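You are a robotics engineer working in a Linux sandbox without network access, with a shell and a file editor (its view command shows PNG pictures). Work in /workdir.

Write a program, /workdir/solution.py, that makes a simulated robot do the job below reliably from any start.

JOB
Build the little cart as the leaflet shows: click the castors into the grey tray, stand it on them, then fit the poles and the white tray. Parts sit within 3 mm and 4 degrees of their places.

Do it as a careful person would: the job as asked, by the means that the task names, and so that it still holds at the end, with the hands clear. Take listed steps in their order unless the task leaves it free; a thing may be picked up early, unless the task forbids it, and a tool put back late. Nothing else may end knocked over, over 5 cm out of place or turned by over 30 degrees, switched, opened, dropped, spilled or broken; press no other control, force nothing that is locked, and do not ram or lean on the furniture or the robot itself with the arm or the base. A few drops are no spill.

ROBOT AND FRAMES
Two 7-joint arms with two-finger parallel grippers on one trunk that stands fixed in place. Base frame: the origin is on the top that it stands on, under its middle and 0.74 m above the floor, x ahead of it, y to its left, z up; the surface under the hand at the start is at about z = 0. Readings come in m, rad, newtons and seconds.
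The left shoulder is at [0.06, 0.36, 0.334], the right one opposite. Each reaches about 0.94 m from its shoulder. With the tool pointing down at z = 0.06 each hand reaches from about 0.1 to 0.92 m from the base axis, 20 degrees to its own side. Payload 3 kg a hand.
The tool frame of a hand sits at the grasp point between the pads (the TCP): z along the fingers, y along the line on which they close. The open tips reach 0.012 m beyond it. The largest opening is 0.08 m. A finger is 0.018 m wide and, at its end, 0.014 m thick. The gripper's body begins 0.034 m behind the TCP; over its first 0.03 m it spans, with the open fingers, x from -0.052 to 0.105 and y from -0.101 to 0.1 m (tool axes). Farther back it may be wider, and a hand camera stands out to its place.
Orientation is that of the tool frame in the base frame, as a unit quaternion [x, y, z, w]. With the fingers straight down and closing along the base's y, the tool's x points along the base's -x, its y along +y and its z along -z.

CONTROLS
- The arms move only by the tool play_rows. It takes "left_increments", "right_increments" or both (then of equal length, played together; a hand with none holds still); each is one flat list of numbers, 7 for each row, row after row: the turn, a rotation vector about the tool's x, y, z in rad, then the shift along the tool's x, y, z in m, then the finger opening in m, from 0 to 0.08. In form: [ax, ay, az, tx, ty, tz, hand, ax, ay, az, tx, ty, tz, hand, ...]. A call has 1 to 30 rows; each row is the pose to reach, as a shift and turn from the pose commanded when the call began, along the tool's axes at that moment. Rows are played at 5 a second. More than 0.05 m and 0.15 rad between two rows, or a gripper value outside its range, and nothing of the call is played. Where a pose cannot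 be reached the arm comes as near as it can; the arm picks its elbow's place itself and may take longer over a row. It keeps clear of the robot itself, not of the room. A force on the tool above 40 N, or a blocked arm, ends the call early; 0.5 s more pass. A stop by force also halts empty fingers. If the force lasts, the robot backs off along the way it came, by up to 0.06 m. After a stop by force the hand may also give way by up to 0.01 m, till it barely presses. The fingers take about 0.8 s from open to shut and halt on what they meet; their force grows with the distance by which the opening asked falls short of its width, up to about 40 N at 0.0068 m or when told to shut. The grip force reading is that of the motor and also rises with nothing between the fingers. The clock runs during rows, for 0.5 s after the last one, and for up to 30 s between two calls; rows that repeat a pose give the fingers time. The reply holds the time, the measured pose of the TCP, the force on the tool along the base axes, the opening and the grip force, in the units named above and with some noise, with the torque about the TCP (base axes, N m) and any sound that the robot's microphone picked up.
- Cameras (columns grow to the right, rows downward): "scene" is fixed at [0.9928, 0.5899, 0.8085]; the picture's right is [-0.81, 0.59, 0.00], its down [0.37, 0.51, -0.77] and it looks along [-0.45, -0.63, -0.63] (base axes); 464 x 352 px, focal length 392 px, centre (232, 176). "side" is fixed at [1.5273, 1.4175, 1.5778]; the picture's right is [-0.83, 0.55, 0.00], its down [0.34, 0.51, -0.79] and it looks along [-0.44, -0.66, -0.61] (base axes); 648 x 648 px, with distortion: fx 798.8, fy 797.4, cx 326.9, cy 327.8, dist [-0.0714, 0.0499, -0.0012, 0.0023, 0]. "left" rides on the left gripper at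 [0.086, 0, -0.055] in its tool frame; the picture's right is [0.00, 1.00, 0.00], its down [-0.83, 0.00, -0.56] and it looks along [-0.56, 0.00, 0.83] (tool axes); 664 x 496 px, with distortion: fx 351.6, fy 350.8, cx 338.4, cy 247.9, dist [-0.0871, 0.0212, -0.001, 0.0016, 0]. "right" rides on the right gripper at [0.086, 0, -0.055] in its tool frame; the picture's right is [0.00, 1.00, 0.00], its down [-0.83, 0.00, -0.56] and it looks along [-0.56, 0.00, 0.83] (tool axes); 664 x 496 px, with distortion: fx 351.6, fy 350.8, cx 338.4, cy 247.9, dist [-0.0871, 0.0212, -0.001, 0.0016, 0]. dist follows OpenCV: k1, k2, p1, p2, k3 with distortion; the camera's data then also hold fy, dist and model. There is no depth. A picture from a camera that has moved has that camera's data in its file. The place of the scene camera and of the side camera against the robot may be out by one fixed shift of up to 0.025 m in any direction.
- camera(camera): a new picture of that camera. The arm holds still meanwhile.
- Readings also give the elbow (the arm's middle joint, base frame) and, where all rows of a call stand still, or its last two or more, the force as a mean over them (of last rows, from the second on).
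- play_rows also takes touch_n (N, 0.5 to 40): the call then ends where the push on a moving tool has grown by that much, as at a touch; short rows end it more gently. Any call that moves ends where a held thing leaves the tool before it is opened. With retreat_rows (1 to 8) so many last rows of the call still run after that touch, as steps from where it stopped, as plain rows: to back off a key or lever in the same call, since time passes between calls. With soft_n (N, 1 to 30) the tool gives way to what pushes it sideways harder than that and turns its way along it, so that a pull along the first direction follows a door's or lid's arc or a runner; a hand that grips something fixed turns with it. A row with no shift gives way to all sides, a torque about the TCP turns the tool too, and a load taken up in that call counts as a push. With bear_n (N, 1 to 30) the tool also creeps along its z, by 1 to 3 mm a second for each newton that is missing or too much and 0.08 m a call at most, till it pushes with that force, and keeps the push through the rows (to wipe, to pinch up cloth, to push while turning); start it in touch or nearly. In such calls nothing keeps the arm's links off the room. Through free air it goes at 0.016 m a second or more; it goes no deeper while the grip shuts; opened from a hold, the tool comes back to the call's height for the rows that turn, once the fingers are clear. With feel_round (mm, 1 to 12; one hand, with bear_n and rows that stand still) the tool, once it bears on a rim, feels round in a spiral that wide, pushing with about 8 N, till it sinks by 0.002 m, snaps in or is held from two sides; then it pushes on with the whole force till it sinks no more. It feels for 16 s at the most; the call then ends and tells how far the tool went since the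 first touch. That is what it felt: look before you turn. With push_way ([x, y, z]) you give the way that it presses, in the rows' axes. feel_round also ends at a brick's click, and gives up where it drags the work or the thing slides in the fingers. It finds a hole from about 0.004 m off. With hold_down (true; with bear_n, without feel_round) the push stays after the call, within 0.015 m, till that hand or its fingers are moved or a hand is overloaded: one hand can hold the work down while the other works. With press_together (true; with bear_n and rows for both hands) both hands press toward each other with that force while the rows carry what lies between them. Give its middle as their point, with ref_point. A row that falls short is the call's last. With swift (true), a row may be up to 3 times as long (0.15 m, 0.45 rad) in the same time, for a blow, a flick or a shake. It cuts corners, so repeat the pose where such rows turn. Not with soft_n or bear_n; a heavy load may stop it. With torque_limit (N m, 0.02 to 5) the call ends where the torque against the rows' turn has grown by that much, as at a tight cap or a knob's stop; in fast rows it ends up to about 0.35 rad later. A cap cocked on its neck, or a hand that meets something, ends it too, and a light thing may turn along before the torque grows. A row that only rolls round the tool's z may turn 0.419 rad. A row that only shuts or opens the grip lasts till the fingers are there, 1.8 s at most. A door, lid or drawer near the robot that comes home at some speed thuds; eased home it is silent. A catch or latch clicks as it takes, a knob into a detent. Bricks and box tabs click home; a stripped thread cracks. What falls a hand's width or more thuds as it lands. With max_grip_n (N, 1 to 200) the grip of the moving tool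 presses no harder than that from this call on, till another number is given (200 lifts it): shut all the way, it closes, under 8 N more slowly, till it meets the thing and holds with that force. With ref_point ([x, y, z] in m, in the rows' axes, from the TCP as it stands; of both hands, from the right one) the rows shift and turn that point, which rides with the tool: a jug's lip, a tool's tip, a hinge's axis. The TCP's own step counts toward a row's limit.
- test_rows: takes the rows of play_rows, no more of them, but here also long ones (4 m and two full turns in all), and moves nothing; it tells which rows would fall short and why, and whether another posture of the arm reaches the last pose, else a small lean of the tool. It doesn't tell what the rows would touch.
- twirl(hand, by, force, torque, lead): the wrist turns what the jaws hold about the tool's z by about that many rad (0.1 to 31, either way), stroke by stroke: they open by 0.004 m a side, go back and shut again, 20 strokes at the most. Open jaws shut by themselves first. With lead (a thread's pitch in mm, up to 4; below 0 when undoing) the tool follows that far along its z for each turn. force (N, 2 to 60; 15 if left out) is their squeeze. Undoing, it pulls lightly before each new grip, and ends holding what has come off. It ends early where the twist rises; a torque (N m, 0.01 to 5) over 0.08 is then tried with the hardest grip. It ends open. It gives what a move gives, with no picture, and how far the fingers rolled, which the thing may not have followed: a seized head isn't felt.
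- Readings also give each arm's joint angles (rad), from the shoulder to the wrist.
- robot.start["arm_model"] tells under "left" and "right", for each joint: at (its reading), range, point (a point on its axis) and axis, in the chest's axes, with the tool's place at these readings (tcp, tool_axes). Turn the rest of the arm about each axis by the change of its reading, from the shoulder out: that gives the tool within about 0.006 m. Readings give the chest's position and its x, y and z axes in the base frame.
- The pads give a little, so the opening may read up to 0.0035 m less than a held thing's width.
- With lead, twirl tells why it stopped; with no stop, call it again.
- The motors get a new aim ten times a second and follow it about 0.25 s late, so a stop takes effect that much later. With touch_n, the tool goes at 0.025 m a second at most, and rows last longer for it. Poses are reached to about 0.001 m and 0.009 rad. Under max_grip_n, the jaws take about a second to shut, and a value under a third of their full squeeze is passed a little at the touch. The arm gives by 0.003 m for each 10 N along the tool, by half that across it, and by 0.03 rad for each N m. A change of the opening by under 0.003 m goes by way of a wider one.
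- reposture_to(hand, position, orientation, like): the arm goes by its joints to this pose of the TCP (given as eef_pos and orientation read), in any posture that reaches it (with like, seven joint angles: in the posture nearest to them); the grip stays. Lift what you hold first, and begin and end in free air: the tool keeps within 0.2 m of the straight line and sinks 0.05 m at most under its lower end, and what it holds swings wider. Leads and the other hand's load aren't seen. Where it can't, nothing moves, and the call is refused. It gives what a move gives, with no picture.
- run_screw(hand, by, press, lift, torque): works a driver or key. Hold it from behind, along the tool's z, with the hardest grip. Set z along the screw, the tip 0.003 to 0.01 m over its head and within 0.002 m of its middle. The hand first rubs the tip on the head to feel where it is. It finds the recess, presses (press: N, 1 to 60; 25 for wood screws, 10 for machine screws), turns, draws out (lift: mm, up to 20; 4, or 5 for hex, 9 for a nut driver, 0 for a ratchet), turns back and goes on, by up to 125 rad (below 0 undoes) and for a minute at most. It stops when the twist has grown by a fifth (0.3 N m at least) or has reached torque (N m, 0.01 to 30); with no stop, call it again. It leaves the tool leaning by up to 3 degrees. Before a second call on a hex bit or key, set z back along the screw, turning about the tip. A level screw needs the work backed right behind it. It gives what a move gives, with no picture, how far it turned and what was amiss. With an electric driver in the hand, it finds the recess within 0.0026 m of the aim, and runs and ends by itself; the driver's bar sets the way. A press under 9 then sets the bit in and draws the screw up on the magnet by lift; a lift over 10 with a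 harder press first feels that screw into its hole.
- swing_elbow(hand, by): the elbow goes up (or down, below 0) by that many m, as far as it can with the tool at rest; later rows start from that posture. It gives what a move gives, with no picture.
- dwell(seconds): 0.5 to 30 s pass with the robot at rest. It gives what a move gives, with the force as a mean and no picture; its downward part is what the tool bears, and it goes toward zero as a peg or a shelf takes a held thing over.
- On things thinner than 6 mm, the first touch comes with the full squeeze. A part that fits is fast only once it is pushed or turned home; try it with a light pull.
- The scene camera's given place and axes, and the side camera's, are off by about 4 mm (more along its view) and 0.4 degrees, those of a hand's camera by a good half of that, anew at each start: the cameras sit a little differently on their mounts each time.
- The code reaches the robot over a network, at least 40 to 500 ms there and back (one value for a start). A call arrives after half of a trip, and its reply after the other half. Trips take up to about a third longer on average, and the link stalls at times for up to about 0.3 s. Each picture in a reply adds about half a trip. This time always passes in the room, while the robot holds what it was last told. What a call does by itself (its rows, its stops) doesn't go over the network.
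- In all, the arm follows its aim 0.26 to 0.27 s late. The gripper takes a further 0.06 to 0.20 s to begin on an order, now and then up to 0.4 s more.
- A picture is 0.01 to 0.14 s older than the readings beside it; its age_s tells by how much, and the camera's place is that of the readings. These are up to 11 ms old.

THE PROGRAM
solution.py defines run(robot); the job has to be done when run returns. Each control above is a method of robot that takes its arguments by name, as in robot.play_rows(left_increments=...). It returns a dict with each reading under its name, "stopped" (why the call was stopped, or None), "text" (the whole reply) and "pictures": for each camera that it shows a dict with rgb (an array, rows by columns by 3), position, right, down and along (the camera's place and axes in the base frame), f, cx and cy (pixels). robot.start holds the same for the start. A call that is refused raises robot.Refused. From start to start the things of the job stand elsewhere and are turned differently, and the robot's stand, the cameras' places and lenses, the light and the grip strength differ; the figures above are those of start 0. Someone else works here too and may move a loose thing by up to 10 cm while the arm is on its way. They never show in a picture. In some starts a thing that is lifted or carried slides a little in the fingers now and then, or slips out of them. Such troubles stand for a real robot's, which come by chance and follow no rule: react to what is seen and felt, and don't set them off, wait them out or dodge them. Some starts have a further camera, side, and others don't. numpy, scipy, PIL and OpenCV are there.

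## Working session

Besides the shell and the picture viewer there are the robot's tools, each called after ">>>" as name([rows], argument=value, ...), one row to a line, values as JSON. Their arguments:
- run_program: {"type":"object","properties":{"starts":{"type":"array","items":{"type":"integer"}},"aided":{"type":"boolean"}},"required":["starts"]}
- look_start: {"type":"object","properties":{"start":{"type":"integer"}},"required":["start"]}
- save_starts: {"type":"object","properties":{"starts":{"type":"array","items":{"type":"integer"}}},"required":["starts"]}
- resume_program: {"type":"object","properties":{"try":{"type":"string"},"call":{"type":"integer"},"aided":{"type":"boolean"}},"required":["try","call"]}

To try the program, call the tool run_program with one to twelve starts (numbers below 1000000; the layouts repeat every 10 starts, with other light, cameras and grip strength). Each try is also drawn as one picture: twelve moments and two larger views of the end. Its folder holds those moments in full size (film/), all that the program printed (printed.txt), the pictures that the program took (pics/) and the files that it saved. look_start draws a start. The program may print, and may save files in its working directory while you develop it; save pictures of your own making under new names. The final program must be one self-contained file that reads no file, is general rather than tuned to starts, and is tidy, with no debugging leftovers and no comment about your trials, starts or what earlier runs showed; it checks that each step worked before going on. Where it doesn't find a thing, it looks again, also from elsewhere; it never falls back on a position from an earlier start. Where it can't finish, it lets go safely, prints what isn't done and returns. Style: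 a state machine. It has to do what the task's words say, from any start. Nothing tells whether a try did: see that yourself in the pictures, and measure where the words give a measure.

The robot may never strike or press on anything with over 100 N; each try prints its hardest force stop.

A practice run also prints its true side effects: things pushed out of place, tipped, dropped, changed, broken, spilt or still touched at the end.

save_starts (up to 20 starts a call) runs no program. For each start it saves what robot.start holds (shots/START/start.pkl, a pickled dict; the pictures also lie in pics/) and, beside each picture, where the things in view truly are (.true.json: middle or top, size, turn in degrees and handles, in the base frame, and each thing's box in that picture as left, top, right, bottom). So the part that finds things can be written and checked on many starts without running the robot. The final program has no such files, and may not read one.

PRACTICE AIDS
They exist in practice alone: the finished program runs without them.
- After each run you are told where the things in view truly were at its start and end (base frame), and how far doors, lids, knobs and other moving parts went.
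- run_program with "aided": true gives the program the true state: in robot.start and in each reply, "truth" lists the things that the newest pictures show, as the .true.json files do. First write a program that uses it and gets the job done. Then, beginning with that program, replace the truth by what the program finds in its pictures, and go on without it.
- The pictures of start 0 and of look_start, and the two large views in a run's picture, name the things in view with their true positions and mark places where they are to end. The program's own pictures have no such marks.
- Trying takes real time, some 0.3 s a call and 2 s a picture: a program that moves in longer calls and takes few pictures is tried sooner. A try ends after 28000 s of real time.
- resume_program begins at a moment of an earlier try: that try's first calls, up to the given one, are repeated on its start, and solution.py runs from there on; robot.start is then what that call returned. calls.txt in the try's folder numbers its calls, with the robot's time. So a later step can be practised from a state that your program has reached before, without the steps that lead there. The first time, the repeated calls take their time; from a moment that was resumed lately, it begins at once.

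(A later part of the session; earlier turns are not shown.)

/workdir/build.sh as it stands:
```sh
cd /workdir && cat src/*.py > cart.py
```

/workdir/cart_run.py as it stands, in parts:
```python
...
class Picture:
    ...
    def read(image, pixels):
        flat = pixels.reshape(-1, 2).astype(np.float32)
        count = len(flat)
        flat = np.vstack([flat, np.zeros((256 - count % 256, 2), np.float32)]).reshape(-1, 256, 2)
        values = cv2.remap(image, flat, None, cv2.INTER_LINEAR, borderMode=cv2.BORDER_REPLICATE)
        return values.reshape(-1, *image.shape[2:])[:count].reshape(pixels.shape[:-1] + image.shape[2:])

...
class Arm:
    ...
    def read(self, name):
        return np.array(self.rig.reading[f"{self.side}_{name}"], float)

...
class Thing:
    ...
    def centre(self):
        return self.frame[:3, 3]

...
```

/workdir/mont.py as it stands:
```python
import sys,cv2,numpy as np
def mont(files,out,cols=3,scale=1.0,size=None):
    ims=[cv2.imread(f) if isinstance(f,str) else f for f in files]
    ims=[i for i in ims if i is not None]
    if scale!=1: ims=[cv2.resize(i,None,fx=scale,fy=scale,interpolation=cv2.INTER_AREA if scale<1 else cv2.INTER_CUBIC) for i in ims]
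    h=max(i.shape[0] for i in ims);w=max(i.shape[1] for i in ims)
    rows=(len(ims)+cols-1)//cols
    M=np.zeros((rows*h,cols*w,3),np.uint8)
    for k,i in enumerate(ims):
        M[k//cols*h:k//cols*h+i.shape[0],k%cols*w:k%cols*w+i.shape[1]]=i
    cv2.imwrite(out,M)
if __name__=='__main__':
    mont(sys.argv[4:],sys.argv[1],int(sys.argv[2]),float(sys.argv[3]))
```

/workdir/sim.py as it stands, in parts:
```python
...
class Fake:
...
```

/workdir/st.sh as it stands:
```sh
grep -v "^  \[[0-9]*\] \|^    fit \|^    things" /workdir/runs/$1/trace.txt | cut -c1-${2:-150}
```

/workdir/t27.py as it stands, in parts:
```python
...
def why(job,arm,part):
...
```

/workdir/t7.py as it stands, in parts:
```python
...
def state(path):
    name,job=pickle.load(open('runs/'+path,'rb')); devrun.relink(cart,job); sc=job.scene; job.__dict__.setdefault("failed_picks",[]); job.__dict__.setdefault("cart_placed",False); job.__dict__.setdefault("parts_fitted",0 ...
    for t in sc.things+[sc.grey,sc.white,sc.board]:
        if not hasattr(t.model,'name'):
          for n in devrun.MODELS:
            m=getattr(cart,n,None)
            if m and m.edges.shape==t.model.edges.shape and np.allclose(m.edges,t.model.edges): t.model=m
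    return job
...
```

```bash
cd /workdir; cat src/e_arms.py
```

```text
# -------------------------------------------------------------------------------- arms

class Chain:
    """The joints of one arm, to foresee what it reaches and where its links will be."""

    # Balls that cover the right forearm: from the wrist's middle, along the forearm and along the wrist's axis.
    FOREARM = np.array([(-0.37, 0), (-0.31, 0), (-0.25, 0), (-0.19, 0.03), (-0.13, 0.06), (-0.065, 0.075),
                        (0, 0.08), (0, 0.035), (0, -0.005)])
    RADIUS = 0.065

    def __init__(self, model, chest, tool_pose):
        self.at = np.array(model["at"])
        self.low, self.high = np.array(model["range"]).T + [[0.06], [-0.06]]
        self.points = apply(chest, model["point"])
        self.axes = unit(np.array(model["axis"]) @ chest[:3, :3].T)
        self.tool = tool_pose
        self.mirror = np.sign(self.axes[4] @ (self.points[4] - self.points[3]))

    def forward(self, joints):
        frame, points, directions = np.eye(4), [], []
        for point, axis, change in zip(self.points, self.axes, joints - self.at):
            points.append(frame[:3, :3] @ point + frame[:3, 3])
            directions.append(frame[:3, :3] @ axis)
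            rotation = cv2.Rodrigues(axis * change)[0]
            frame = frame @ pose(point - rotation @ point, rotation)
        return frame @ self.tool, np.array(points), np.array(directions)

    def follow(self, poses, joints):
        """The joint angles at each pose of a path, or None if the arm falls short."""
        postures = []
        for target in poses:
            for _ in range(12):
                frame, points, directions = self.forward(joints)
                miss = np.r_[target[:3, 3] - frame[:3, 3], 0.3 * rotation_vector(target[:3, :3] @ frame[:3, :3].T)]
                if miss @ miss < 0.002 ** 2:
                    break
                freedom = np.clip(np.minimum(joints - self.low, self.high - joints) / 0.3, 0.15, 1)
                slopes = np.vstack([np.cross(directions, frame[:3, 3] - points).T, 0.3 * directions.T]) * freedom
                step = freedom * (slopes.T @ np.linalg.solve(slopes @ slopes.T + 2e-4 * np.eye(6), miss))
                joints = np.clip(joints + step / max(1.0, np.abs(step).max() / 0.3), self.low, self.high)
            else:
                return None
            postures.append(joints)
        return postures

    def postures(self, target):
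        """Fresh joint angles that reach a pose: with the elbow up, then ever farther to either side."""
        for swing in (0.0, 0.6, -0.6, 1.2, -1.2):
            joints = np.array([-0.6 * swing, 0.3, swing, 1.8, 0.0, 1.25, (self.low[6] + self.high[6]) / 2])
            frame, points, directions = self.forward(joints)
            aside = heading(target[:3, 3] - 0.2 * target[:3, 2] - points[0]) - heading(frame[:3, 3] - points[0])
            joints[0] += np.radians(aside) * np.sign(directions[0, 2])
            frame, _, directions = self.forward(joints)
            joints[6] += np.radians(wrapped(yaw_of(target) - yaw_of(frame))) * np.sign(directions[6, 2])
            joints = np.clip(joints, self.low, self.high)
            followed = self.follow(glide(self.forward(joints)[0], target, 0.1, 25), joints)
            if followed:
                yield followed[-1]

    def forearm(self, joints):
        _, points, directions = self.forward(joints)
        return points[4] + self.mirror * self.FOREARM @ directions[4:6]

    def at_ease(self, joints):
        """Whether the shoulder and the forearm are not twisted far, and the wrist can still turn both ways."""
        return (np.abs(joints[[0, 2, 4]]) < (1.6, 1.6, 2.4)).all() and self.low[6] + 0.03 < joints[6] < self.high[6] - 0.03

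    def links(self, joints):
        _, points, directions = self.forward(joints)
        spine = np.vstack([points[1:4], points[4] + self.mirror * self.FOREARM[[0, 2, 4, 6]] @ directions[4:6]]) / MM
        wrist = (points[4] + np.outer((-0.055, 0.13), self.mirror * directions[5])) / MM
        return [rod(a, b, self.RADIUS / MM) for a, b in (*zip(spine, spine[1:]), wrist)]


HAND_SKIN = skin_of(HAND_SOLIDS, 0.012)


def hand_points(opening, load=()):
    """Points on the hand, its fingers and its load, in the tool's frame."""
    return np.vstack([HAND_SKIN, skin_of(finger_solids(opening), 0.006)] + [solid.skin(0.014)[0] for solid in load])


def camera_pose(position, yaw, pitch):
    """The tool pose that puts the hand's camera at this position."""
    frame = tool(position, yaw, pitch)
    return shifted(frame, -frame[:3, :3] @ CAMERA_AT)


def postures_between(first, last, step):
    return list(np.linspace(first, last, int(np.abs(last - first).max() / step) + 2)[1:])


# A route is a path of the tool, then stops of pose and joint angles, and the joint angles at the end.
Route = namedtuple("Route", "path stops joints")


class Router:
    """Finds ways among the solids for an arm and for some points that ride on its tool.

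    A load is carried as low as it can be, and is not swung out toward the table's edge.
    """

    MARGIN = 0.022
    DESCENT_STEP = 0.011
    HIGHEST = 0.56

    def __init__(self, chain, points, solids, loaded=False):
        self.chain, self.points, self.solids, self.loaded = chain, points, solids, loaded

    def room(self, poses):
        return clearance(self.solids, np.array([apply(frame, self.points) for frame in poses]), 0.03)

    def forearm_clear(self, postures):
        places = np.array([self.chain.forearm(posture) for posture in postures])
        return clearance(self.solids, places, 0.1) > Chain.RADIUS + 0.01

    def follow(self, path, joints, watched=0):
        """The joint angles along a path, if the arm is at ease and clear from the watched pose on; else None."""
        postures = self.chain.follow(path, joints)
        fine = postures and all(map(self.chain.at_ease, postures[watched:])) and self.forearm_clear(postures[watched:])
        return postures if fine else None

    def clear(self, path, end):
        """Whether a path to or from a tight place comes no nearer to anything than that end of it must."""
        return self.room(path) > min(0.008, self.room([end])) - 0.002

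    def uprights(self, start, target):
        """For ever greater heights: the way up from the start and the way down to the target, while both are clear."""
        for height in np.arange(max(start[2, 3], target[2, 3]), self.HIGHEST, 0.02):
            lifted, above = (shifted(end, (height - end[2, 3]) * Z) for end in (start, target))
            rise, descent = glide(start, lifted, 0.02, 7), [above] + glide(above, target, self.DESCENT_STEP, 7)
            if self.room([lifted, above]) >= self.MARGIN:
                if not (self.clear(rise, start) and self.clear(descent, target)):
                    return
                yield rise, descent

    @staticmethod
    def crossings(start, end, extra_turn):
        """Level ways between two poses: straight, bowed, or round a corner with the turn before or after it."""
        straight, way = glide(start, end, 0.03, 6, extra_turn), end[:3, 3] - start[:3, 3]
        yield straight
        if np.linalg.norm(way) < 0.08:
            return
        bulge = np.sin(np.linspace(0, np.pi, len(straight) + 1)[1:])
        for bow in (0.15, -0.15, 0.3, -0.3):
            yield [shifted(frame, bow * share * np.cross(way, Z)) for frame, share in zip(straight, bulge)]
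        for leg in (way * X, way * Y):
            for corner, turns in ((shifted(start, leg), (0, extra_turn)), (shifted(end, leg - way), (extra_turn, 0))):
                yield glide(start, corner, 0.03, 6, turns[0]) + glide(corner, end, 0.03, 6, turns[1])

    def sagging(self, start, across, target):
        """The way from the start to the target that hangs as far under a level crossing as there is room."""
        def room_below(frame):
            most = frame[2, 3] - min(start[2, 3], target[2, 3])
            return next((drop for drop in np.arange(0, most, 0.015)
                         if self.room([shifted(frame, -(drop + 0.015) * Z)]) < self.MARGIN), most)

        drops = np.array([room_below(frame) for frame in across])
        drops = np.minimum(drops, np.minimum(np.r_[drops[1:], across[-1][2, 3] - target[2, 3]],
                                             np.r_[across[0][2, 3] - start[2, 3], drops[:-1]]))
        drops = np.maximum(np.minimum.accumulate(drops), np.minimum.accumulate(drops[::-1])[::-1])
        way = [start] + [shifted(frame, -drop * Z) for frame, drop in zip(across, drops)]
        path = [frame for a, b in zip(way, way[1:]) for frame in glide(a, b, 0.04, 7)]
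        return path + glide(way[-1], target, self.DESCENT_STEP, 7)

    def ways(self, start, target, extra_turn):
        """Clear paths up, across and down to the target, the lowest first."""
        farthest = max(start[0, 3], target[0, 3]) + 0.05 if self.loaded else np.inf
        for rise, descent in self.uprights(start, target):
            for across in self.crossings(rise[-1], descent[0], extra_turn):
                if max(frame[0, 3] for frame in across) < farthest and self.room(across) >= self.MARGIN:
                    if self.loaded:
                        yield self.sagging(start, rise[-1:] + across, target), 1
                    yield rise + across + descent[1:], len(rise)

    def direct(self, start, joints, target, then):
        """The first of these paths that the arm can follow, and after which the further poses are reached."""
        spin = wrapped(yaw_of(target) - yaw_of(start))
        for extra_turn in (0.0, -360.0 * np.sign(spin)):
            if self.follow(glide(start, target, 0.1, 30, extra_turn) + then, joints, -1 - len(then)):
                for path, watched in itertools.islice(self.ways(start, target, extra_turn), 10):
                    postures = self.follow(path + then, joints, watched)
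                    if postures:
                        return Route(path, [], postures[-1])
        return None

    def way_up(self, end, joints, height):
        """A clear path up to a height, if need be with a step aside, and the joint angles along it; or else no move."""
        top = shifted(end, (height - end[2, 3]) * Z)
        for aside in [0 * X] + [turn(Z, yaw) @ X * far for far in (0.08, 0.16) for yaw in range(0, 360, 45)]:
            for corner in (top, shifted(end, aside)) if self.room([shifted(top, aside)]) >= self.MARGIN else ():
                path = [end] + glide(end, corner, 0.02, 7) + glide(corner, shifted(top, aside), 0.02, 7)
                postures = self.clear(path, end) and self.follow(path, joints, 2)
                if postures:
                    return path, postures
        return [end], [joints]

    def by_the_joints(self, start, joints, target, then):
        """A way that goes up if it can, swings into a fresh posture, and comes down in it."""
        arrivals = list(filter(None, (self.follow([target] + then, posture) for posture in self.chain.postures(target))))
        for height in np.arange(max(start[2, 3], target[2, 3]), self.HIGHEST, 0.1) if arrivals else ():
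            rise, (*_, first) = self.way_up(start, joints, height)
            for arrival in arrivals[:3]:
                ascent, postures = self.way_up(target, arrival[0], height)
                swing = postures_between(first, postures[-1], 0.06)
                if self.forearm_clear(swing) and self.room([self.chain.forward(q)[0] for q in swing]) >= self.MARGIN:
                    stops = [(self.chain.forward(q)[0], q) for q in postures_between(first, postures[-1], 0.8)[:-1]]
                    return Route(rise[1:], stops + list(zip(ascent, postures))[::2][::-1], arrival[-1])
        return None

    def route(self, start, joints, target, then, least_room=0.001, may_swing=True):
        """A direct way, or else one by the joints; or None."""
        if self.room([target]) < least_room:
            return None
        direct = self.direct(start, joints, target, then)
        return direct if direct or not may_swing else self.by_the_joints(start, joints, target, then)


class Rig:
    """The robot and its newest readings."""

    def __init__(self, robot):
        self.robot, self.reading = robot, robot.start
        self.left, self.right = Arm(self, "left"), Arm(self, "right")

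    def call(self, control, **arguments):
        try:
            self.reading = getattr(self.robot, control)(**arguments)
        except self.robot.Refused as refusal:
            raise Trouble(f"{control} was refused: {refusal}") from refusal
        return self.reading


class Arm:
    """One arm with its gripper and its camera.  Its load is a list of solids in the tool's frame."""

    def __init__(self, rig, side):
        self.rig, self.side = rig, side
        self.sign = 1 if side == "left" else -1
        self.lens = Lens()
        self.opening = 0.08
        self.bias = np.zeros(3)
        self.load = []
        self.heard_click = False
        self.aim = self.tool
        start = rig.robot.start
        chest = pose(start["chest position"], np.array(start["chest axes"]).T)
        self.chain = Chain(start["arm_model"][side], chest, self.tool)

    def read(self, name):
        return np.array(self.rig.reading[f"{self.side}_{name}"], float)

    @property
    def other(self):
        return self.rig.right if self is self.rig.left else self.rig.left

    @property
    def tool(self):
        return pose(self.read("eef_pos") + self.bias, Rotation.from_quat(self.read("orientation")).as_matrix())

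    @property
    def width(self):
        return float(self.read("grip_width"))

    @property
    def joints(self):
        return self.read("joint angles")

    @property
    def solids(self):
        return self.placed(HAND_SOLIDS + finger_solids(self.width)) + self.chain.links(self.joints)

    @property
    def bulk(self):
        return self.solids + self.placed(self.load)

    def placed(self, solids):
        return [solid.moved(self.tool) for solid in solids]

    def look(self):
        """Take a picture.  The camera's place also tells the small bias of the tool's reading."""
        data = self.rig.robot.camera(camera=self.side)["pictures"][self.side]
        change = np.array(data["position"]) - apply(self.tool, CAMERA_AT)
        self.bias, self.aim = self.bias + change, shifted(self.aim, change)
        return Picture(data, self.lens, self.tool, self.placed(finger_solids(self.width)) + self.other.solids,
                       self.placed(self.load) + self.other.placed(self.other.load))

    def play(self, poses, **options):
        """Go through the poses; returns why the arm stopped early, or None.

        Rows count from the commanded pose, which is not reported.  The aim keeps track of it
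        and is drawn a little toward the measured pose after each call.
        """
        while poses:
            start, rows = self.aim, []
            for target in poses[:30]:
                change = inverse(start) @ target
                rows.append([*rotation_vector(change[:3, :3]), *change[:3, 3], self.opening])
                if np.linalg.norm(rows[-1][:3]) > 2.8:
                    break
            reply = self.rig.call("play_rows", **{f"{self.side}_increments": np.ravel(rows).tolist()}, **options)
            self.heard_click |= "snap" in reply["text"] or "click" in reply["text"]
            end, poses = poses[len(rows) - 1], poses[len(rows):]
            miss = inverse(end) @ self.tool
            miss = np.r_[miss[:3, 3], rotation_vector(miss[:3, :3])]
            if "on the row's line" in (reply["stopped"] or "") and gap_between(start, end)[1] < 1:
                way = unit(end[:3, 3] - start[:3, 3])
                self.aim = shifted(end, way * (way @ (self.tool[:3, 3] - end[:3, 3])))
                return reply["stopped"]
            if reply["stopped"] or "bear_n" in options:
                self.aim = self.tool
                return reply["stopped"]
            if np.linalg.norm(miss[:3]) > 0.012 or np.linalg.norm(miss[3:]) > 0.06:
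                self.swing_to(self.tool, self.joints)
                return "it fell short"
            self.aim = end @ twist(0.3 * miss)
        return None

    def run(self, poses, **options):
        stopped = self.play(poses, **options)
        if stopped:
            raise Trouble(f"the {self.side} arm stopped: {stopped}")

    def move(self, target, step=0.03, **options):
        self.run(glide(self.aim, target, step, 6), **options)

    def shift(self, way, step=0.03, **options):
        self.move(shifted(self.aim, way), step, **options)

    def feel(self, target, force, step=0.005):
        """Move toward the target until something is touched; tells whether something was."""
        stopped = self.play(glide(self.aim, target, step, 2), touch_n=force)
        if stopped and "force" not in stopped:
            raise Trouble(f"the {self.side} arm stopped: {stopped}")
        return bool(stopped)

    def feel_round(self, force):
        """Bear down on a rim and feel round for the hole."""
        self.play([self.aim] * 2, bear_n=force, feel_round=3, push_way=(-self.aim[2, :3]).tolist())

    def grip(self, opening, **options):
        self.opening = opening
        self.play([self.aim] * 3, **options)
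        return self.width

    def try_travel(self, target, solids, then=(), least_room=0.001):
        """Go to the target if there is a clear way; tells whether there was."""
        points = hand_points(max(self.opening, self.width), self.load)
        router = Router(self.chain, points, solids + self.other.bulk, bool(self.load))
        route = router.route(self.aim, self.joints, target, list(then), least_room)
        if route is None:
            return False
        self.run(route.path)
        for frame, posture in route.stops:
            self.swing_to(frame, posture)
        return True

    def swing_to(self, frame, posture):
        reply = self.rig.call("reposture_to", hand=self.side, position=(frame[:3, 3] - self.bias).tolist(),
                              orientation=Rotation.from_matrix(frame[:3, :3]).as_quat().tolist(), like=posture.tolist())
        self.aim = self.tool
        if reply["stopped"]:
            raise Trouble(f"the {self.side} arm stopped: {reply['stopped']}")

    def travel(self, target, solids, then=()):
        if not self.try_travel(target, solids, then):
            raise Trouble(f"the {self.side} arm has no clear way")
```

```bash
cd /workdir; sh st.sh 032_start12 170 | tail -70; ls runs/032_start12
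```

```text
  miss [-0.   0.4 17.2]
  high -0.3 True [-0.3 -0.7  0.1]
== fetch_castor call 46 pic 17 t 121 real 160 cpu 29
plan right castor [ 0.6146 -0.4434  0.0519] tilts 0 0 0.3 [ 0.5382 -0.1876  0.0695]
== place call 54 pic 19 t 138 real 180 cpu 31
    hold 1 0.87 [-0.4 -0.3 -0.4] 0.6
  miss [ 0.2  0.5 16.8]
  high -0.7 True [-0.2  0.7  1.3]
== fetch_castor call 61 pic 20 t 149 real 198 cpu 32
plan right castor [ 0.5349 -0.3637  0.0519] tilts 9 10 0.3 [0.4062 0.072  0.0701]
== place call 70 pic 22 t 171 real 221 cpu 34
place: the castor has slipped out of the fingers
== recover call 71 pic 22 t 176 real 229 cpu 35
== survey call 71 pic 22 t 176 real 229 cpu 35
== fetch_castor call 82 pic 26 t 200 real 264 cpu 40
plan right castor [ 0.5343 -0.4435  0.052 ] tilts 10 10 0.3 [0.4063 0.0728 0.0692]
fetch_castor: the castor has slipped out of the fingers
== recover call 91 pic 28 t 230 real 295 cpu 42
== survey call 91 pic 28 t 230 real 295 cpu 42
== fetch_castor call 102 pic 32 t 254 real 326 cpu 46
plan right castor [ 0.5314 -0.4446  0.0522] tilts 10 10 0.3 [0.4063 0.0731 0.0687]
== place call 111 pic 34 t 285 real 354 cpu 49
    hold 1 0.9 [-0.4 -0.  -0.1] 2.1
  miss [ 0.2 -0.1 17.7]
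  high 0.7 True [-0.6 -0.1  0.7]
== fetch_castor call 118 pic 35 t 299 real 377 cpu 50
stray [ 0.3546 -0.0373  0.0205] [ 0.3549 -0.0345  0.0205] [-0.0947 -0.9926  0.0764] 0.6557652191567481
fetch_castor: there is no way to take a castor
== recover call 124 pic 37 t 320 real 405 cpu 57
== survey call 124 pic 37 t 320 real 405 cpu 57
== fetch_castor call 133 pic 41 t 338 real 430 cpu 63
stray [ 0.3551 -0.0364  0.0205] [ 0.3556 -0.0347  0.0198] [-0.1032 -0.9894  0.1022] 0.7457486826948962
fetch_castor: there is no way to take a castor
== recover call 139 pic 43 t 364 real 457 cpu 69
== survey call 139 pic 43 t 364 real 457 cpu 69
== fetch_castor call 148 pic 47 t 380 real 482 cpu 73
stray [ 0.3545 -0.0377  0.0205] [ 0.3556 -0.0347  0.0196] [-0.1028 -0.9896  0.101 ] 0.7576870428841228
fetch_castor: there is no way to take a castor
== recover call 153 pic 49 t 404 real 507 cpu 79
== survey call 153 pic 49 t 404 real 507 cpu 79
== fetch_castor call 158 pic 51 t 414 real 521 cpu 81
stray [ 0.3569 -0.0377  0.0205] [ 0.3555 -0.0347  0.0204] [-0.1032 -0.9895  0.1011] 0.7425109944525595
fetch_castor: there is no way to take a castor
== recover call 164 pic 53 t 437 real 547 cpu 87
== survey call 164 pic 53 t 437 real 547 cpu 87
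== fetch_castor call 173 pic 57 t 454 real 573 cpu 90
stray [ 0.3551 -0.0361  0.0205] [ 0.3555 -0.0343  0.0199] [-0.0972 -0.9909  0.0934] 0.7221670647685686
fetch_castor: there is no way to take a castor
== recover call 179 pic 59 t 477 real 599 cpu 95
== survey call 179 pic 59 t 477 real 599 cpu 95
== fetch_castor call 191 pic 63 t 497 real 627 cpu 99
stray [ 0.3554 -0.0361  0.0205] [ 0.3556 -0.0347  0.0202] [-0.105  -0.9892  0.1022] 0.7399039854280997
fetch_castor: there is no way to take a castor
== recover call 197 pic 65 t 520 real 653 cpu 104
== survey call 197 pic 65 t 520 real 653 cpu 104
== fetch_castor call 206 pic 69 t 536 real 676 cpu 108
stray [ 0.3546 -0.0376  0.0205] [ 0.3556 -0.0344  0.0207] [-0.1041 -0.9899  0.0961] 0.7641962757732039
fetch_castor: there is no way to take a castor
== recover call 211 pic 71 t 560 real 700 cpu 114
== survey call 211 pic 71 t 560 real 700 cpu 114
== fetch_castor call 216 pic 73 t 570 real 714 cpu 116
stray [ 0.3558 -0.0382  0.0205] [ 0.3556 -0.0346  0.0202] [-0.1031 -0.9896  0.1003] 0.7290805778689473
fetch_castor: there is no way to take a castor
== recover call 222 pic 75 t 595 real 744 cpu 124
== survey call 222 pic 75 t 595 real 744 cpu 124
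== fetch_castor call 231 pic 79 t 612 real 770 cpu 129
stray [ 0.3554 -0.037   0.0205] [ 0.3556 -0.0343  0.0201] [-0.0995 -0.9908  0.0922] 0.7276908135361689
fetch_castor: there is no way to take a castor
== finish call 244 pic 81 t 641 real 804 cpu 136
Not done: clicking in the castors, standing the grey tray on its castors, fitting the poles, fitting the white tray.
__pycache__
calls.txt
cart_used.py
film
film.png
log.pks
pics
printed.txt
solution.py
state0.pkl
state102.pkl
state111.pkl
state118.pkl
state124.pkl
state133.pkl
state139.pkl
state148.pkl
state153.pkl
state158.pkl
state164.pkl
state173.pkl
state179.pkl
state191.pkl
state197.pkl
state206.pkl
state211.pkl
state216.pkl
state222.pkl
state231.pkl
state244.pkl
state30.pkl
state39.pkl
state46.pkl
state54.pkl
state61.pkl
state70.pkl
state71.pkl
state82.pkl
state9.pkl
state91.pkl
trace.txt
```

```bash
cd /workdir; sh st.sh 032_start24 170 | tail -60; cat t27.py; cat t7.py
```

```text
  miss [ 0.1 -0.  17.4]
  high -0.2 True [-0.9  0.7  7.4]
== fetch_castor call 67 pic 23 t 189 real 228 cpu 36
plan right castor [ 0.5339 -0.3625  0.0507] tilts 10 10 0.3 [ 0.5374 -0.1997  0.0684]
== place call 75 pic 25 t 207 real 252 cpu 38
    hold 1 0.88 [-0.7  0.4  0. ] 0.3
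  miss [-0.6  0.3 18.5]
  high -0.4 True [-2.  -0.5  5. ]
== fetch_castor call 82 pic 26 t 220 real 274 cpu 39
plan right castor [ 0.5341 -0.4423  0.0509] tilts 10 10 0.3 [0.3785 0.0442 0.0694]
== place call 90 pic 28 t 238 real 294 cpu 41
    hold 1 0.86 [-0.   0.2 -0.6] 0.6
  miss [ 1.7  0.9 15.9]
  high -0.7 True [-0.1 -1.2  0.5]
== fetch_castor call 97 pic 29 t 252 real 318 cpu 41
stray [ 0.3872 -0.2853  0.0205] [ 0.387  -0.286  -0.0034] [-0.7599  0.5422  0.3586] 0.36918010438113613
fetch_castor: no further castor is found
== recover call 104 pic 31 t 262 real 334 cpu 46
== survey call 104 pic 31 t 262 real 334 cpu 46
== fetch_castor call 114 pic 35 t 290 real 365 cpu 52
stray [ 0.3883 -0.2863  0.0205] [ 0.3928 -0.2894  0.0212] [-0.959   0.2825  0.0245] 0.5757620951855016
fetch_castor: there is no way to take a castor
== recover call 120 pic 37 t 318 real 393 cpu 58
== survey call 120 pic 37 t 318 real 393 cpu 58
== fetch_castor call 129 pic 41 t 336 real 418 cpu 63
stray [0.634  0.31   0.0425] [0.623  0.2993 0.0059] [-0.7496  0.6599  0.0514] 0.27437328675733175
stray [ 0.3891 -0.2868  0.0207] [ 0.3916 -0.2895  0.0193] [-0.9504  0.294   0.1017] 0.5505509666112818
fetch_castor: there is no way to take a castor
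== recover call 145 pic 45 t 389 real 476 cpu 74
== survey call 145 pic 45 t 389 real 476 cpu 74
== fetch_castor call 150 pic 47 t 400 real 490 cpu 76
stray [ 0.3857 -0.285   0.0205] [ 0.393  -0.291   0.0188] [-0.955   0.2946 -0.0358] 0.6148392976429412
fetch_castor: there is no way to take a castor
== recover call 156 pic 49 t 424 real 517 cpu 81
== survey call 156 pic 49 t 424 real 517 cpu 81
== fetch_castor call 165 pic 53 t 442 real 542 cpu 85
stray [ 0.3887 -0.2863  0.0205] [ 0.3921 -0.2884  0.019 ] [-0.9664  0.257   0.0106] 0.608926533434691
fetch_castor: there is no way to take a castor
== recover call 170 pic 55 t 466 real 570 cpu 91
== survey call 170 pic 55 t 466 real 570 cpu 91
== fetch_castor call 179 pic 59 t 484 real 594 cpu 94
stray [ 0.3879 -0.286   0.0205] [ 0.3917 -0.2895  0.0183] [-0.9538  0.2844  0.0965] 0.5870966846299156
fetch_castor: there is no way to take a castor
== recover call 185 pic 61 t 509 real 621 cpu 98
== survey call 185 pic 61 t 509 real 621 cpu 98
== fetch_castor call 194 pic 65 t 526 real 646 cpu 102
stray [ 0.3892 -0.2869  0.0207] [ 0.3926 -0.29    0.0198] [-0.9532  0.2988  0.0461] 0.5615257314062304
fetch_castor: there is no way to take a castor
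== recover call 200 pic 67 t 551 real 673 cpu 106
== survey call 200 pic 67 t 551 real 673 cpu 106
== fetch_castor call 205 pic 69 t 562 real 688 cpu 109
stray [ 0.3861 -0.2858  0.0205] [ 0.3929 -0.2909  0.0191] [-0.9554  0.2929 -0.0376] 0.6385994082808847
fetch_castor: there is no way to take a castor
== recover call 211 pic 71 t 588 real 717 cpu 115
== survey call 211 pic 71 t 588 real 717 cpu 115
== fetch_castor call 220 pic 75 t 606 real 743 cpu 120
stray [ 0.3883 -0.2863  0.0205] [ 0.3923 -0.2888  0.0196] [-0.9658  0.2594 -0.    ] 0.6126630802920339
fetch_castor: there is no way to take a castor
== finish call 225 pic 77 t 633 real 772 cpu 126
Not done: clicking in the castors, standing the grey tray on its castors, fitting the poles, fitting the white tray.
from t7 import *
def why(job,arm,part):
    pl=job.planner(arm,part); start=part.frame
    print(arm.side,part.centre,'x',start[:3,0],'y',start[:3,1],'z',start[:3,2],'seats',[len(t) for t in pl.tiers])
    ok=[(g.cost+pl.strain(g,start),g) for g in pl.grasps]; ok=sorted([o for o in ok if np.isfinite(o[0])],key=lambda o:o[0])
    print(' pick grasps',len(ok))
    seen=set()
    for c,g in ok:
        way=g.frame[:3,:3].round(2).tobytes()
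        if way in seen: continue
        seen.add(way); T=start@g.frame; t=time.time(); a=pl.approach(start,g)
        i=pl.grasps.index(g) if False else [k for k,h in enumerate(pl.grasps) if h is g][0]
        n=[int(np.isfinite(pl.table(t_)[0][:,i]+pl.table(t_)[1]).sum()) for t_ in (0,1)]
        print('  ',round(c,2),'tilt',round(tilt(T)),'yaw',round(yaw_of(T)),g[1:],'approach',a and np.round(a[1],2),'seats',n,round(time.time()-t,1))
if __name__=='__main__':
  for r in sys.argv[1:]:
    job=state(r); job.scene.unknown=[]
    for part in job.scene.on(None,'castor'): why(job,job.right,part)
from off import *
import sys, devrun
sys.modules['cart']=cart
def state(path):
    name,job=pickle.load(open('runs/'+path,'rb')); devrun.relink(cart,job); sc=job.scene; job.__dict__.setdefault("failed_picks",[]); job.__dict__.setdefault("cart_placed",False); job.__dict__.setdefault("parts_fitted",0); sc.__dict__.setdefault("disturbed",False)
    for t in sc.things+[sc.grey,sc.white,sc.board]:
        if not hasattr(t.model,'name'):
          for n in devrun.MODELS:
            m=getattr(cart,n,None)
            if m and m.edges.shape==t.model.edges.shape and np.allclose(m.edges,t.model.edges): t.model=m
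    return job
def show(job,arm,part):
    t=time.time(); pl=job.planner(arm,part); t1=time.time(); plan=pl.choose(part.frame)
    print(arm.side,part.kind,part.centre,part.frame[:3,2],'time',round(t1-t,1),round(time.time()-t1,1),[len(x) for x in pl.tiers],len(pl.grasps))
    if plan:
        a,b=part.frame@plan.grasp.frame,seat_frame(plan.seat)@plan.grasp.frame
        print('   tilts',round(tilt(a)),round(tilt(b)),'yaws',round(yaw_of(a)),round(yaw_of(b)),plan.grasp[1:4],'seat',getattr(plan.seat.carrier,'kind',None),seat_frame(plan.seat)[:3,3],seat_frame(plan.seat)[:3,2])
    return plan
def pictures(run,call):
    """the job at a state, and all the pictures of the run with its lenses"""
    job=state(f'{run}/state{call}.pkl')
    pics,_=load(run,{'left':job.left.lens,'right':job.right.lens})
    return job,pics
def at(run,k,cal=None):
    """job at the last state before picture k, and that picture"""
    import re
    tr=open(f'runs/{run}/trace.txt').read()
    call=[int(a) for a,b in re.findall(r'== \w+ call (\d+) pic (\d+)',tr) if int(b)<=k][-1]
    job=state(f'{run}/state{call}.pkl'); L=cal or {'left':job.left.lens,'right':job.right.lens}
    pics,_=load(run,L); p=pics[k]; arm=getattr(job,p.hand); p.load=[s.moved(p.tool) for s in arm.load]
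    return job,p
```

View /workdir/runs/032_start12/film.png

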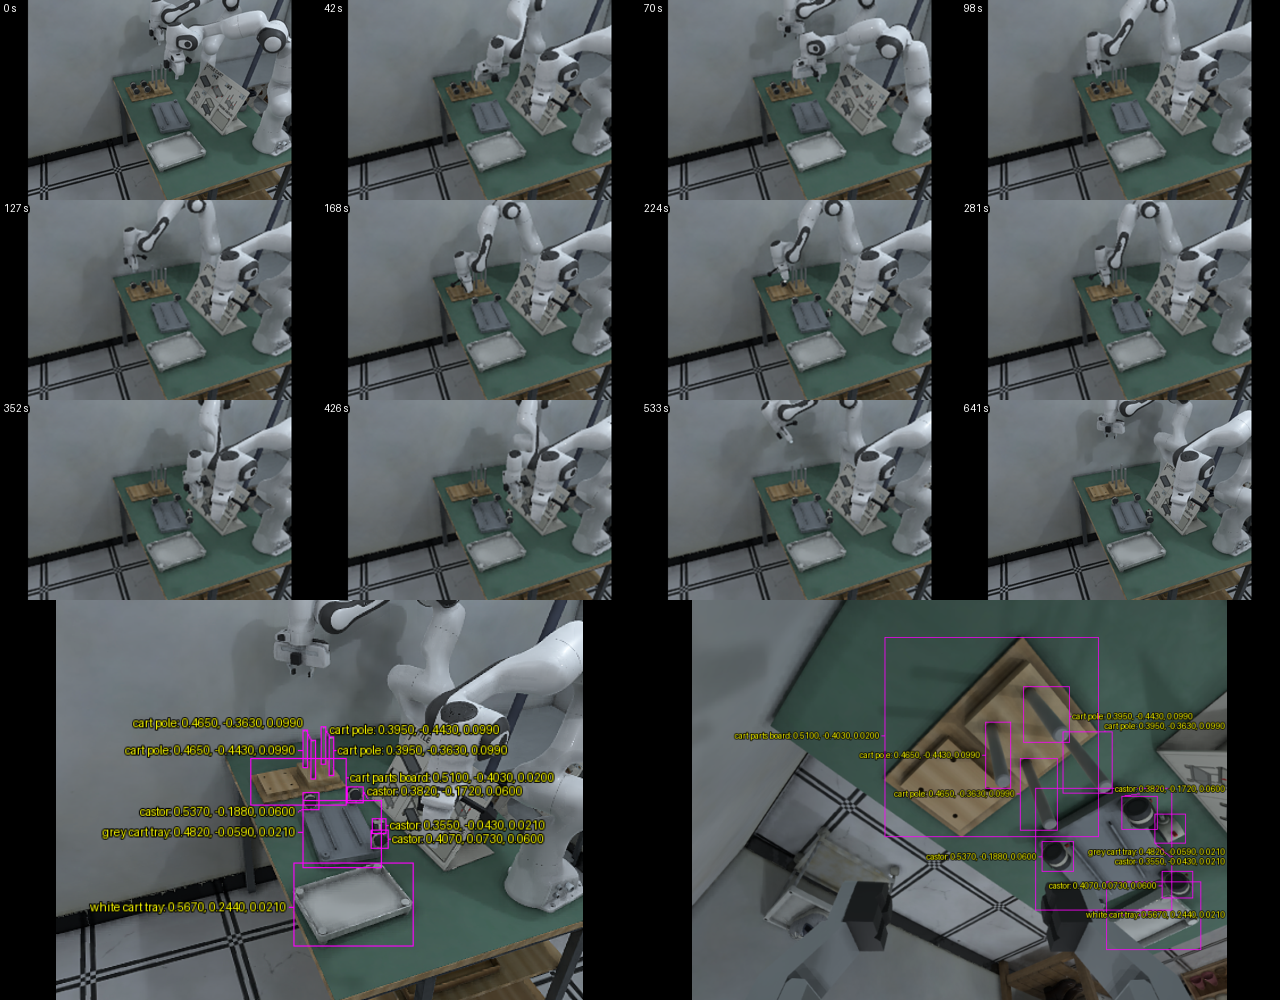

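```bash
cd /workdir; sh st.sh 032_start14 170 | grep -v "^== recover\|^== survey" | tail -70; cat off.py; cat sim.py
```

```text
plan right pole [ 0.3947 -0.4421  0.0997] tilts 0 0 0.0 [0.5582 0.0524 0.1558]
== place call 201 pic 52 t 502 real 720 cpu 92
  DROPPED pole [0.5591 0.0519 0.2734] 0.0
place: dropped on purpose
== seek_pole call 219 pic 56 t 540 real 766 cpu 96
pole guess [ 0.3552 -0.2036  0.0089] [-0.4651  0.8852  0.0077] 3.1486781883653254
pole fit [ 0.3506 -0.1956  0.0077] [-0.4672  0.8841  0.0042] 0.6907465405458579
== seek_pole call 231 pic 60 t 563 real 799 cpu 102
pole guess [0.4504 0.1666 0.0075] [-0.7529 -0.6582  0.0069] 3.006707347389239
pole fit [0.4474 0.1642 0.0071] [-0.7498 -0.6617 -0.    ] 0.8330701145435823
== fetch_pole call 252 pic 66 t 612 real 859 cpu 112
fetch_pole: there is no way to take a pole
== seek_pole call 262 pic 70 t 640 real 892 cpu 117
pole guess [0.4498 0.1659 0.0073] [-0.7516 -0.6596  0.0064] 3.0195392828877354
pole fit [0.4472 0.1638 0.0073] [-0.7501 -0.6613 -0.0054] 0.8054881319336938
== seek_pole call 282 pic 76 t 682 real 942 cpu 126
pole guess [ 0.353  -0.199   0.0097] [-0.4689  0.8832 -0.0064] 3.1738111708218018
pole fit [ 0.3511 -0.1954  0.0083] [-0.4685  0.8834  0.0026] 0.7005382792289734
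== fetch_pole call 291 pic 80 t 708 real 975 cpu 132
fetch_pole: there is no way to take a pole
== seek_pole call 298 pic 82 t 732 real 999 cpu 135
pole guess [0.4495 0.1656 0.0071] [-0.751  -0.6602  0.0118] 2.985238662661775
pole fit [0.4482 0.1647 0.0077] [-0.7493 -0.6622  0.0063] 0.8103917865140299
== seek_pole call 312 pic 88 t 769 real 1039 cpu 142
pole guess [ 0.352  -0.1978  0.0094] [-0.4641  0.8857 -0.0055] 3.1175279296193157
pole fit [ 0.3508 -0.1957  0.0085] [-0.4698  0.8828  0.0047] 0.670497943164585
== fetch_pole call 321 pic 92 t 794 real 1071 cpu 148
fetch_pole: there is no way to take a pole
== seek_pole call 332 pic 96 t 826 real 1103 cpu 151
pole guess [ 0.3524 -0.198   0.0094] [-0.4663  0.8846  0.0069] 3.172205745795125
pole fit [ 0.351  -0.1957  0.0079] [-0.4691  0.8831  0.0051] 0.6592849332439443
== seek_pole call 344 pic 100 t 849 real 1134 cpu 157
pole guess [0.4448 0.1613 0.0075] [0.751  0.6602 0.0043] 2.9810090876386006
pole fit [0.4472 0.1639 0.0073] [0.7499 0.6615 0.0063] 0.8455774406196888
== fetch_pole call 365 pic 106 t 897 real 1188 cpu 166
fetch_pole: there is no way to take a pole
== seek_pole call 375 pic 110 t 925 real 1221 cpu 171
pole guess [ 0.3512 -0.1953  0.0089] [-0.466   0.8847  0.012 ] 3.1660898321746114
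pole fit [ 0.3508 -0.1953  0.0079] [-0.4669  0.8843  0.0059] 0.7047049463521455
== seek_pole call 388 pic 116 t 967 real 1275 cpu 182
pole guess [0.4462 0.1627 0.0082] [0.7536 0.6571 0.018 ] 2.9592181253873586
pole fit [0.4474 0.164  0.0072] [ 0.7496  0.6619 -0.0004] 0.8179282042944978
== fetch_pole call 402 pic 122 t 1012 real 1331 cpu 193
fetch_pole: there is no way to take a pole
== seek_pole call 412 pic 126 t 1040 real 1367 cpu 198
pole guess [0.4497 0.1659 0.0081] [-0.7535 -0.6574 -0.0059] 3.0239977836509886
pole fit [0.4473 0.164  0.0074] [-0.7502 -0.6611 -0.0055] 0.8088262465367582
== seek_pole call 432 pic 132 t 1082 real 1420 cpu 208
pole guess [ 0.3488 -0.1912  0.0094] [-0.4671  0.8842  0.0068] 3.165338683877329
pole fit [ 0.3513 -0.1961  0.0081] [-0.4684  0.8834  0.0152] 0.7085414476520896
== fetch_pole call 450 pic 138 t 1132 real 1474 cpu 216
fetch_pole: there is no way to take a pole
== seek_pole call 456 pic 140 t 1152 real 1496 cpu 220
pole guess [0.4516 0.1677 0.007 ] [ 0.7501  0.6612 -0.0082] 2.9538798615831543
pole fit [0.4478 0.1643 0.0068] [ 0.7494  0.6621 -0.0008] 0.8247637175186714
== seek_pole call 470 pic 146 t 1190 real 1546 cpu 228
pole guess [ 0.3549 -0.2028  0.0093] [ 0.4659 -0.8848  0.0053] 3.10465278224769
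pole fit [ 0.3507 -0.1951  0.0081] [ 0.4666 -0.8845  0.0027] 0.6573344094077633
== fetch_pole call 479 pic 150 t 1216 real 1582 cpu 237
fetch_pole: there is no way to take a pole
== seek_pole call 490 pic 154 t 1251 real 1621 cpu 242
pole guess [ 0.355  -0.203   0.0092] [-0.4674  0.884  -0.0072] 3.1611631673997858
pole fit [ 0.3506 -0.1951  0.0078] [-0.4676  0.8839 -0.0045] 0.6480113860605806
== seek_pole call 502 pic 158 t 1275 real 1654 cpu 248
pole guess [0.4496 0.1658 0.0077] [-0.7511 -0.6601 -0.0118] 3.013072448256578
pole fit [0.4474 0.164  0.0073] [-0.7499 -0.6615 -0.0054] 0.8196271432714809
== fetch_pole call 523 pic 164 t 1323 real 1713 cpu 257
fetch_pole: there is no way to take a pole
== finish call 524 pic 164 t 1332 real 1722 cpu 259
Not done: fitting the poles, fitting the white tray.
import pickle,time,os
os.system('sh /workdir/build.sh')
from cart import *
import cart, dev
from mont import mont
def load(path,lenses=None):
    if os.path.exists(f'/workdir/runs/{path}/log.pks'):
        log=[]; f=open(f'/workdir/runs/{path}/log.pks','rb')
        try:
            while True: log.append(pickle.load(f))
        except (EOFError,pickle.UnpicklingError): pass
    else: log=pickle.load(open(f'/workdir/runs/{path}/log.pkl','rb'))
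    lenses=lenses or {'left':Lens(),'right':Lens()}
    out=[]
    for l in log:
        h=l['cam']
        if h not in lenses: continue
        T=dev.pose_of(l['rd'],h); T[:3,3]=np.array(l['pic']['position'])-T[:3,:3]@CAMERA_AT
        p=Picture(l['pic'],lenses[h],T,[q.moved(T) for q in finger_solids(l['rd'][h+'_grip_width'])]); p.tag=l['tag']; p.call=l.get('call'); p.hand=h; p.truth=l['truth']; p.rd=l['rd']; p.data=l['pic']; out.append(p)
    return out,lenses
def truths(pics,name):
    out=[]
    for p in pics:
        for t in p.truth or []:
            if name in t['name'] and t['centre'] not in [a['centre'] for a in out]: out.append(t)
    return out
def draw(p,items,scale=2,crop=None,gain=1.0,screens=()):
    """items: (model, frame)"""
    im=np.clip(255*(p.rgb[...,::-1]*gain/255)**0.8,0,255).astype(np.uint8)
    im=cv2.resize(im,None,fx=scale,fy=scale,interpolation=cv2.INTER_CUBIC); allp=[]
    for m,T in items:
        tc=inverse(p.frame)@T; s=Sighting(p,m,tc,0.0,screens); px=s.project(tc); ok=s.agreeing()>0.5
        for q,o in zip(px,ok):
            cv2.circle(im,tuple(int(round(v)) for v in (q+0.5)*scale-0.5),1,(0,255,0) if o else (0,0,255),-1)
        allp.append(px)
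    if crop is not None:
        if np.isscalar(crop):
            a=np.vstack(allp); c=(a.min(0)+a.max(0))/2 if len(a) else p.size/2; crop=(c[0],c[1],crop)
        im=cv2.getRectSubPix(im,(int(2*crop[2]*scale),int(2*crop[2]*scale)),(float(int(crop[0]*scale)),float(int(crop[1]*scale))))
    return im
def desc(T): return f"{np.round(T[:3,3]*1000,2)} yaw {heading(T[:3,0]):.2f} z {np.round(T[:3,2],3)}"

def bgr(p,g=0.75): return np.clip(255*(p.rgb[...,::-1]/255)**g,0,255).astype(np.uint8)
np.set_printoptions(precision=4,suppress=True,linewidth=200)
"""kinematic stand-in for the robot, for planning tests"""
from t7 import *
import re
class Fake:
    class Refused(Exception): pass
    def __init__(s,job):
        s.job=job; s.log=[]; rig=job.rig; rig.robot=s
        for a in (rig.left,rig.right):
            T=a.tool; a.bias=np.zeros(3); s.set(a,T,a.joints,a.width); a.aim=T
    def set(s,a,T,q,w):
        rd=dict(s.job.rig.reading); h=a.side
        rd.update({h+'_eef_pos':T[:3,3].tolist(),h+'_orientation':Rotation.from_matrix(T[:3,:3]).as_quat().tolist(),h+'_joint angles':list(q),h+'_grip_width':w,'stopped':None,'text':''}); s.job.rig.reading=rd; return rd
    def play_rows(s,**k):
        h='left' if 'left_increments' in k else 'right'; a=getattr(s.job,h); rows=np.reshape(k[h+'_increments'],(-1,7))
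        P=[a.aim@twist(np.r_[r[3:6],r[:3]]) for r in rows]
        for p,q in zip([a.aim]+P,P):
            d,an=gap_between(p,q); assert d<0.05 and an<8.6,(d,an)
        Q=a.chain.follow(P,a.joints)
        if Q is None: print('   FELL SHORT'); Q=[a.joints]*len(P)
        s.log+=[(h,'row',p,q) for p,q in zip(P,Q)]
        return s.set(a,P[-1],Q[-1],rows[-1,6] if rows[-1,6]>0 else (s.job.grasp.width if s.job.grasp else 0.01))
    def reposture_to(s,hand,position,orientation,like):
        a=getattr(s.job,hand); T=pose(position,Rotation.from_quat(orientation).as_matrix()); s.log.append((hand,'swing',T,np.array(like)))
        return s.set(a,T,like,a.width)
RUNS={0:'027_start0',1:'029_start11',2:'026_start2',3:'029_start13',4:'027_start4',5:'029_start15',6:'029_start16',7:'028_start7',8:'029_start8',9:'029_start9'}
def layout(k,first='fetch_castor'):
    tr=open(f'runs/{RUNS[k]}/trace.txt').read()
    job=state(f"{RUNS[k]}/state{re.search('== '+first+r' call (\d+)',tr).group(1)}.pkl"); job.fake=Fake(job); job.scene.unknown=[]
    for s in job.scene.on(None,'stray'):
        for m in re.finditer(r'^stray \[(.*?)\] \[(.*?)\] \[(.*?)\] (.*)',tr,re.M):
            a,c,z=(np.array(m.group(i).split(),float) for i in (1,2,3))
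            if np.linalg.norm(a-s.centre)<0.02:
                s.kind,s.model='castor',CASTOR; s.put(pose(c,axes(z,-Z if z[2]>-0.3 else Z)),None); break
    return job
def summary(job,n0,part):
    L=[l for l in job.fake.log[n0:] if l[0]==part.holder.side]; loc=part.local
    pts=apply(inverse(part.frame),skin_of(job.scene.whole(part),0.02))
    low=[apply(l[2]@loc,pts)[:,2].min() for l in L]; c=np.array([(l[2]@loc)[:3,3] for l in L])
    return f"rows {len(L)} swings {sum(l[1]=='swing' for l in L)} bottom mean {np.mean(low):.3f} max {max(low):.3f} maxx {c[:,0].max():.2f} q {np.round(L[-1][3],1)}"
```

```bash
cd /workdir; cat > t49.py <<'E'
from t27 import *
from sim import Fake
import re
def ident(run,call,k=0):
    job=state(f'{run}/state{call}.pkl'); job.scene.unknown=[]; job.fake=Fake(job)
    tr=open(f'runs/{run}/trace.txt').read()
    tr=tr[tr.index(f'call {call} pic'):]
    return job,tr
if __name__=='__main__':
  for run,call in (('032_start12',124),('032_start24',120)):
    job,tr=ident(run,call)
    print(run,[(t.kind,t.centre.round(3)) for t in job.scene.things]); print('leaflet',job.scene.leaflet.frame,job.scene.leaflet.half)
    for part in job.scene.on(None,'castor'):
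        for arm in (job.right,job.left): why(job,arm,part)
E
python t49.py
```

```text
032_start12 [('board', array([ 0.509, -0.403,  0.001])), ('grey tray', array([ 0.481, -0.058,  0.001])), ('white tray', array([0.566, 0.244, 0.04 ])), ('castor', array([ 0.381, -0.172,  0.069])), ('castor', array([ 0.537, -0.187,  0.069])), ('pole', array([ 0.465, -0.363,  0.1  ])), ('pole', array([ 0.465, -0.444,  0.1  ])), ('pole', array([ 0.395, -0.363,  0.1  ])), ('pole', array([ 0.395, -0.444,  0.1  ])), ('castor', array([0.406, 0.073, 0.069])), ('castor', array([ 0.355, -0.034,  0.02 ]))]
leaflet [[ 0.9085 -0.1045 -0.4045  0.1315]
 [ 0.0955  0.9945 -0.0425 -0.0141]
 [ 0.4067  0.      0.9135  0.0964]
 [ 0.      0.      0.      1.    ]] [0.1    0.2228 0.15  ]
right [ 0.3549 -0.0345  0.0205] x [-0.0186 -0.0749 -0.997 ] y [ 0.9953 -0.0958 -0.0113] z [-0.0947 -0.9926  0.0764] seats [1, 48, 207]
 pick grasps 0
left [ 0.3549 -0.0345  0.0205] x [-0.0186 -0.0749 -0.997 ] y [ 0.9953 -0.0958 -0.0113] z [-0.0947 -0.9926  0.0764] seats [1, 48, 207]
 pick grasps 0
032_start24 [('board', array([ 0.51 , -0.402, -0.   ])), ('grey tray', array([ 0.472, -0.076, -0.   ])), ('white tray', array([0.512, 0.328, 0.04 ])), ('castor', array([ 0.386, -0.201,  0.068])), ('castor', array([ 0.542, -0.198,  0.068])), ('castor', array([0.382, 0.045, 0.068])), ('pole', array([ 0.464, -0.362,  0.099])), ('pole', array([ 0.465, -0.442,  0.099])), ('pole', array([ 0.394, -0.362,  0.099])), ('pole', array([ 0.394, -0.442,  0.099])), ('castor', array([ 0.393, -0.289,  0.021]))]
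leaflet [[ 0.9134 -0.0175 -0.4067  0.1531]
 [ 0.0159  0.9998 -0.0071 -0.0092]
 [ 0.4067  0.      0.9135  0.0964]
 [ 0.      0.      0.      1.    ]] [0.1    0.2241 0.15  ]
right [ 0.3928 -0.2894  0.0212] x [ 0.2701  0.9364 -0.2243] y [-0.0863 -0.2085 -0.9742] z [-0.959   0.2825  0.0245] seats [1, 48, 192]
 pick grasps 0
left [ 0.3928 -0.2894  0.0212] x [ 0.2701  0.9364 -0.2243] y [-0.0863 -0.2085 -0.9742] z [-0.959   0.2825  0.0245] seats [1, 48, 192]
 pick grasps 0
```

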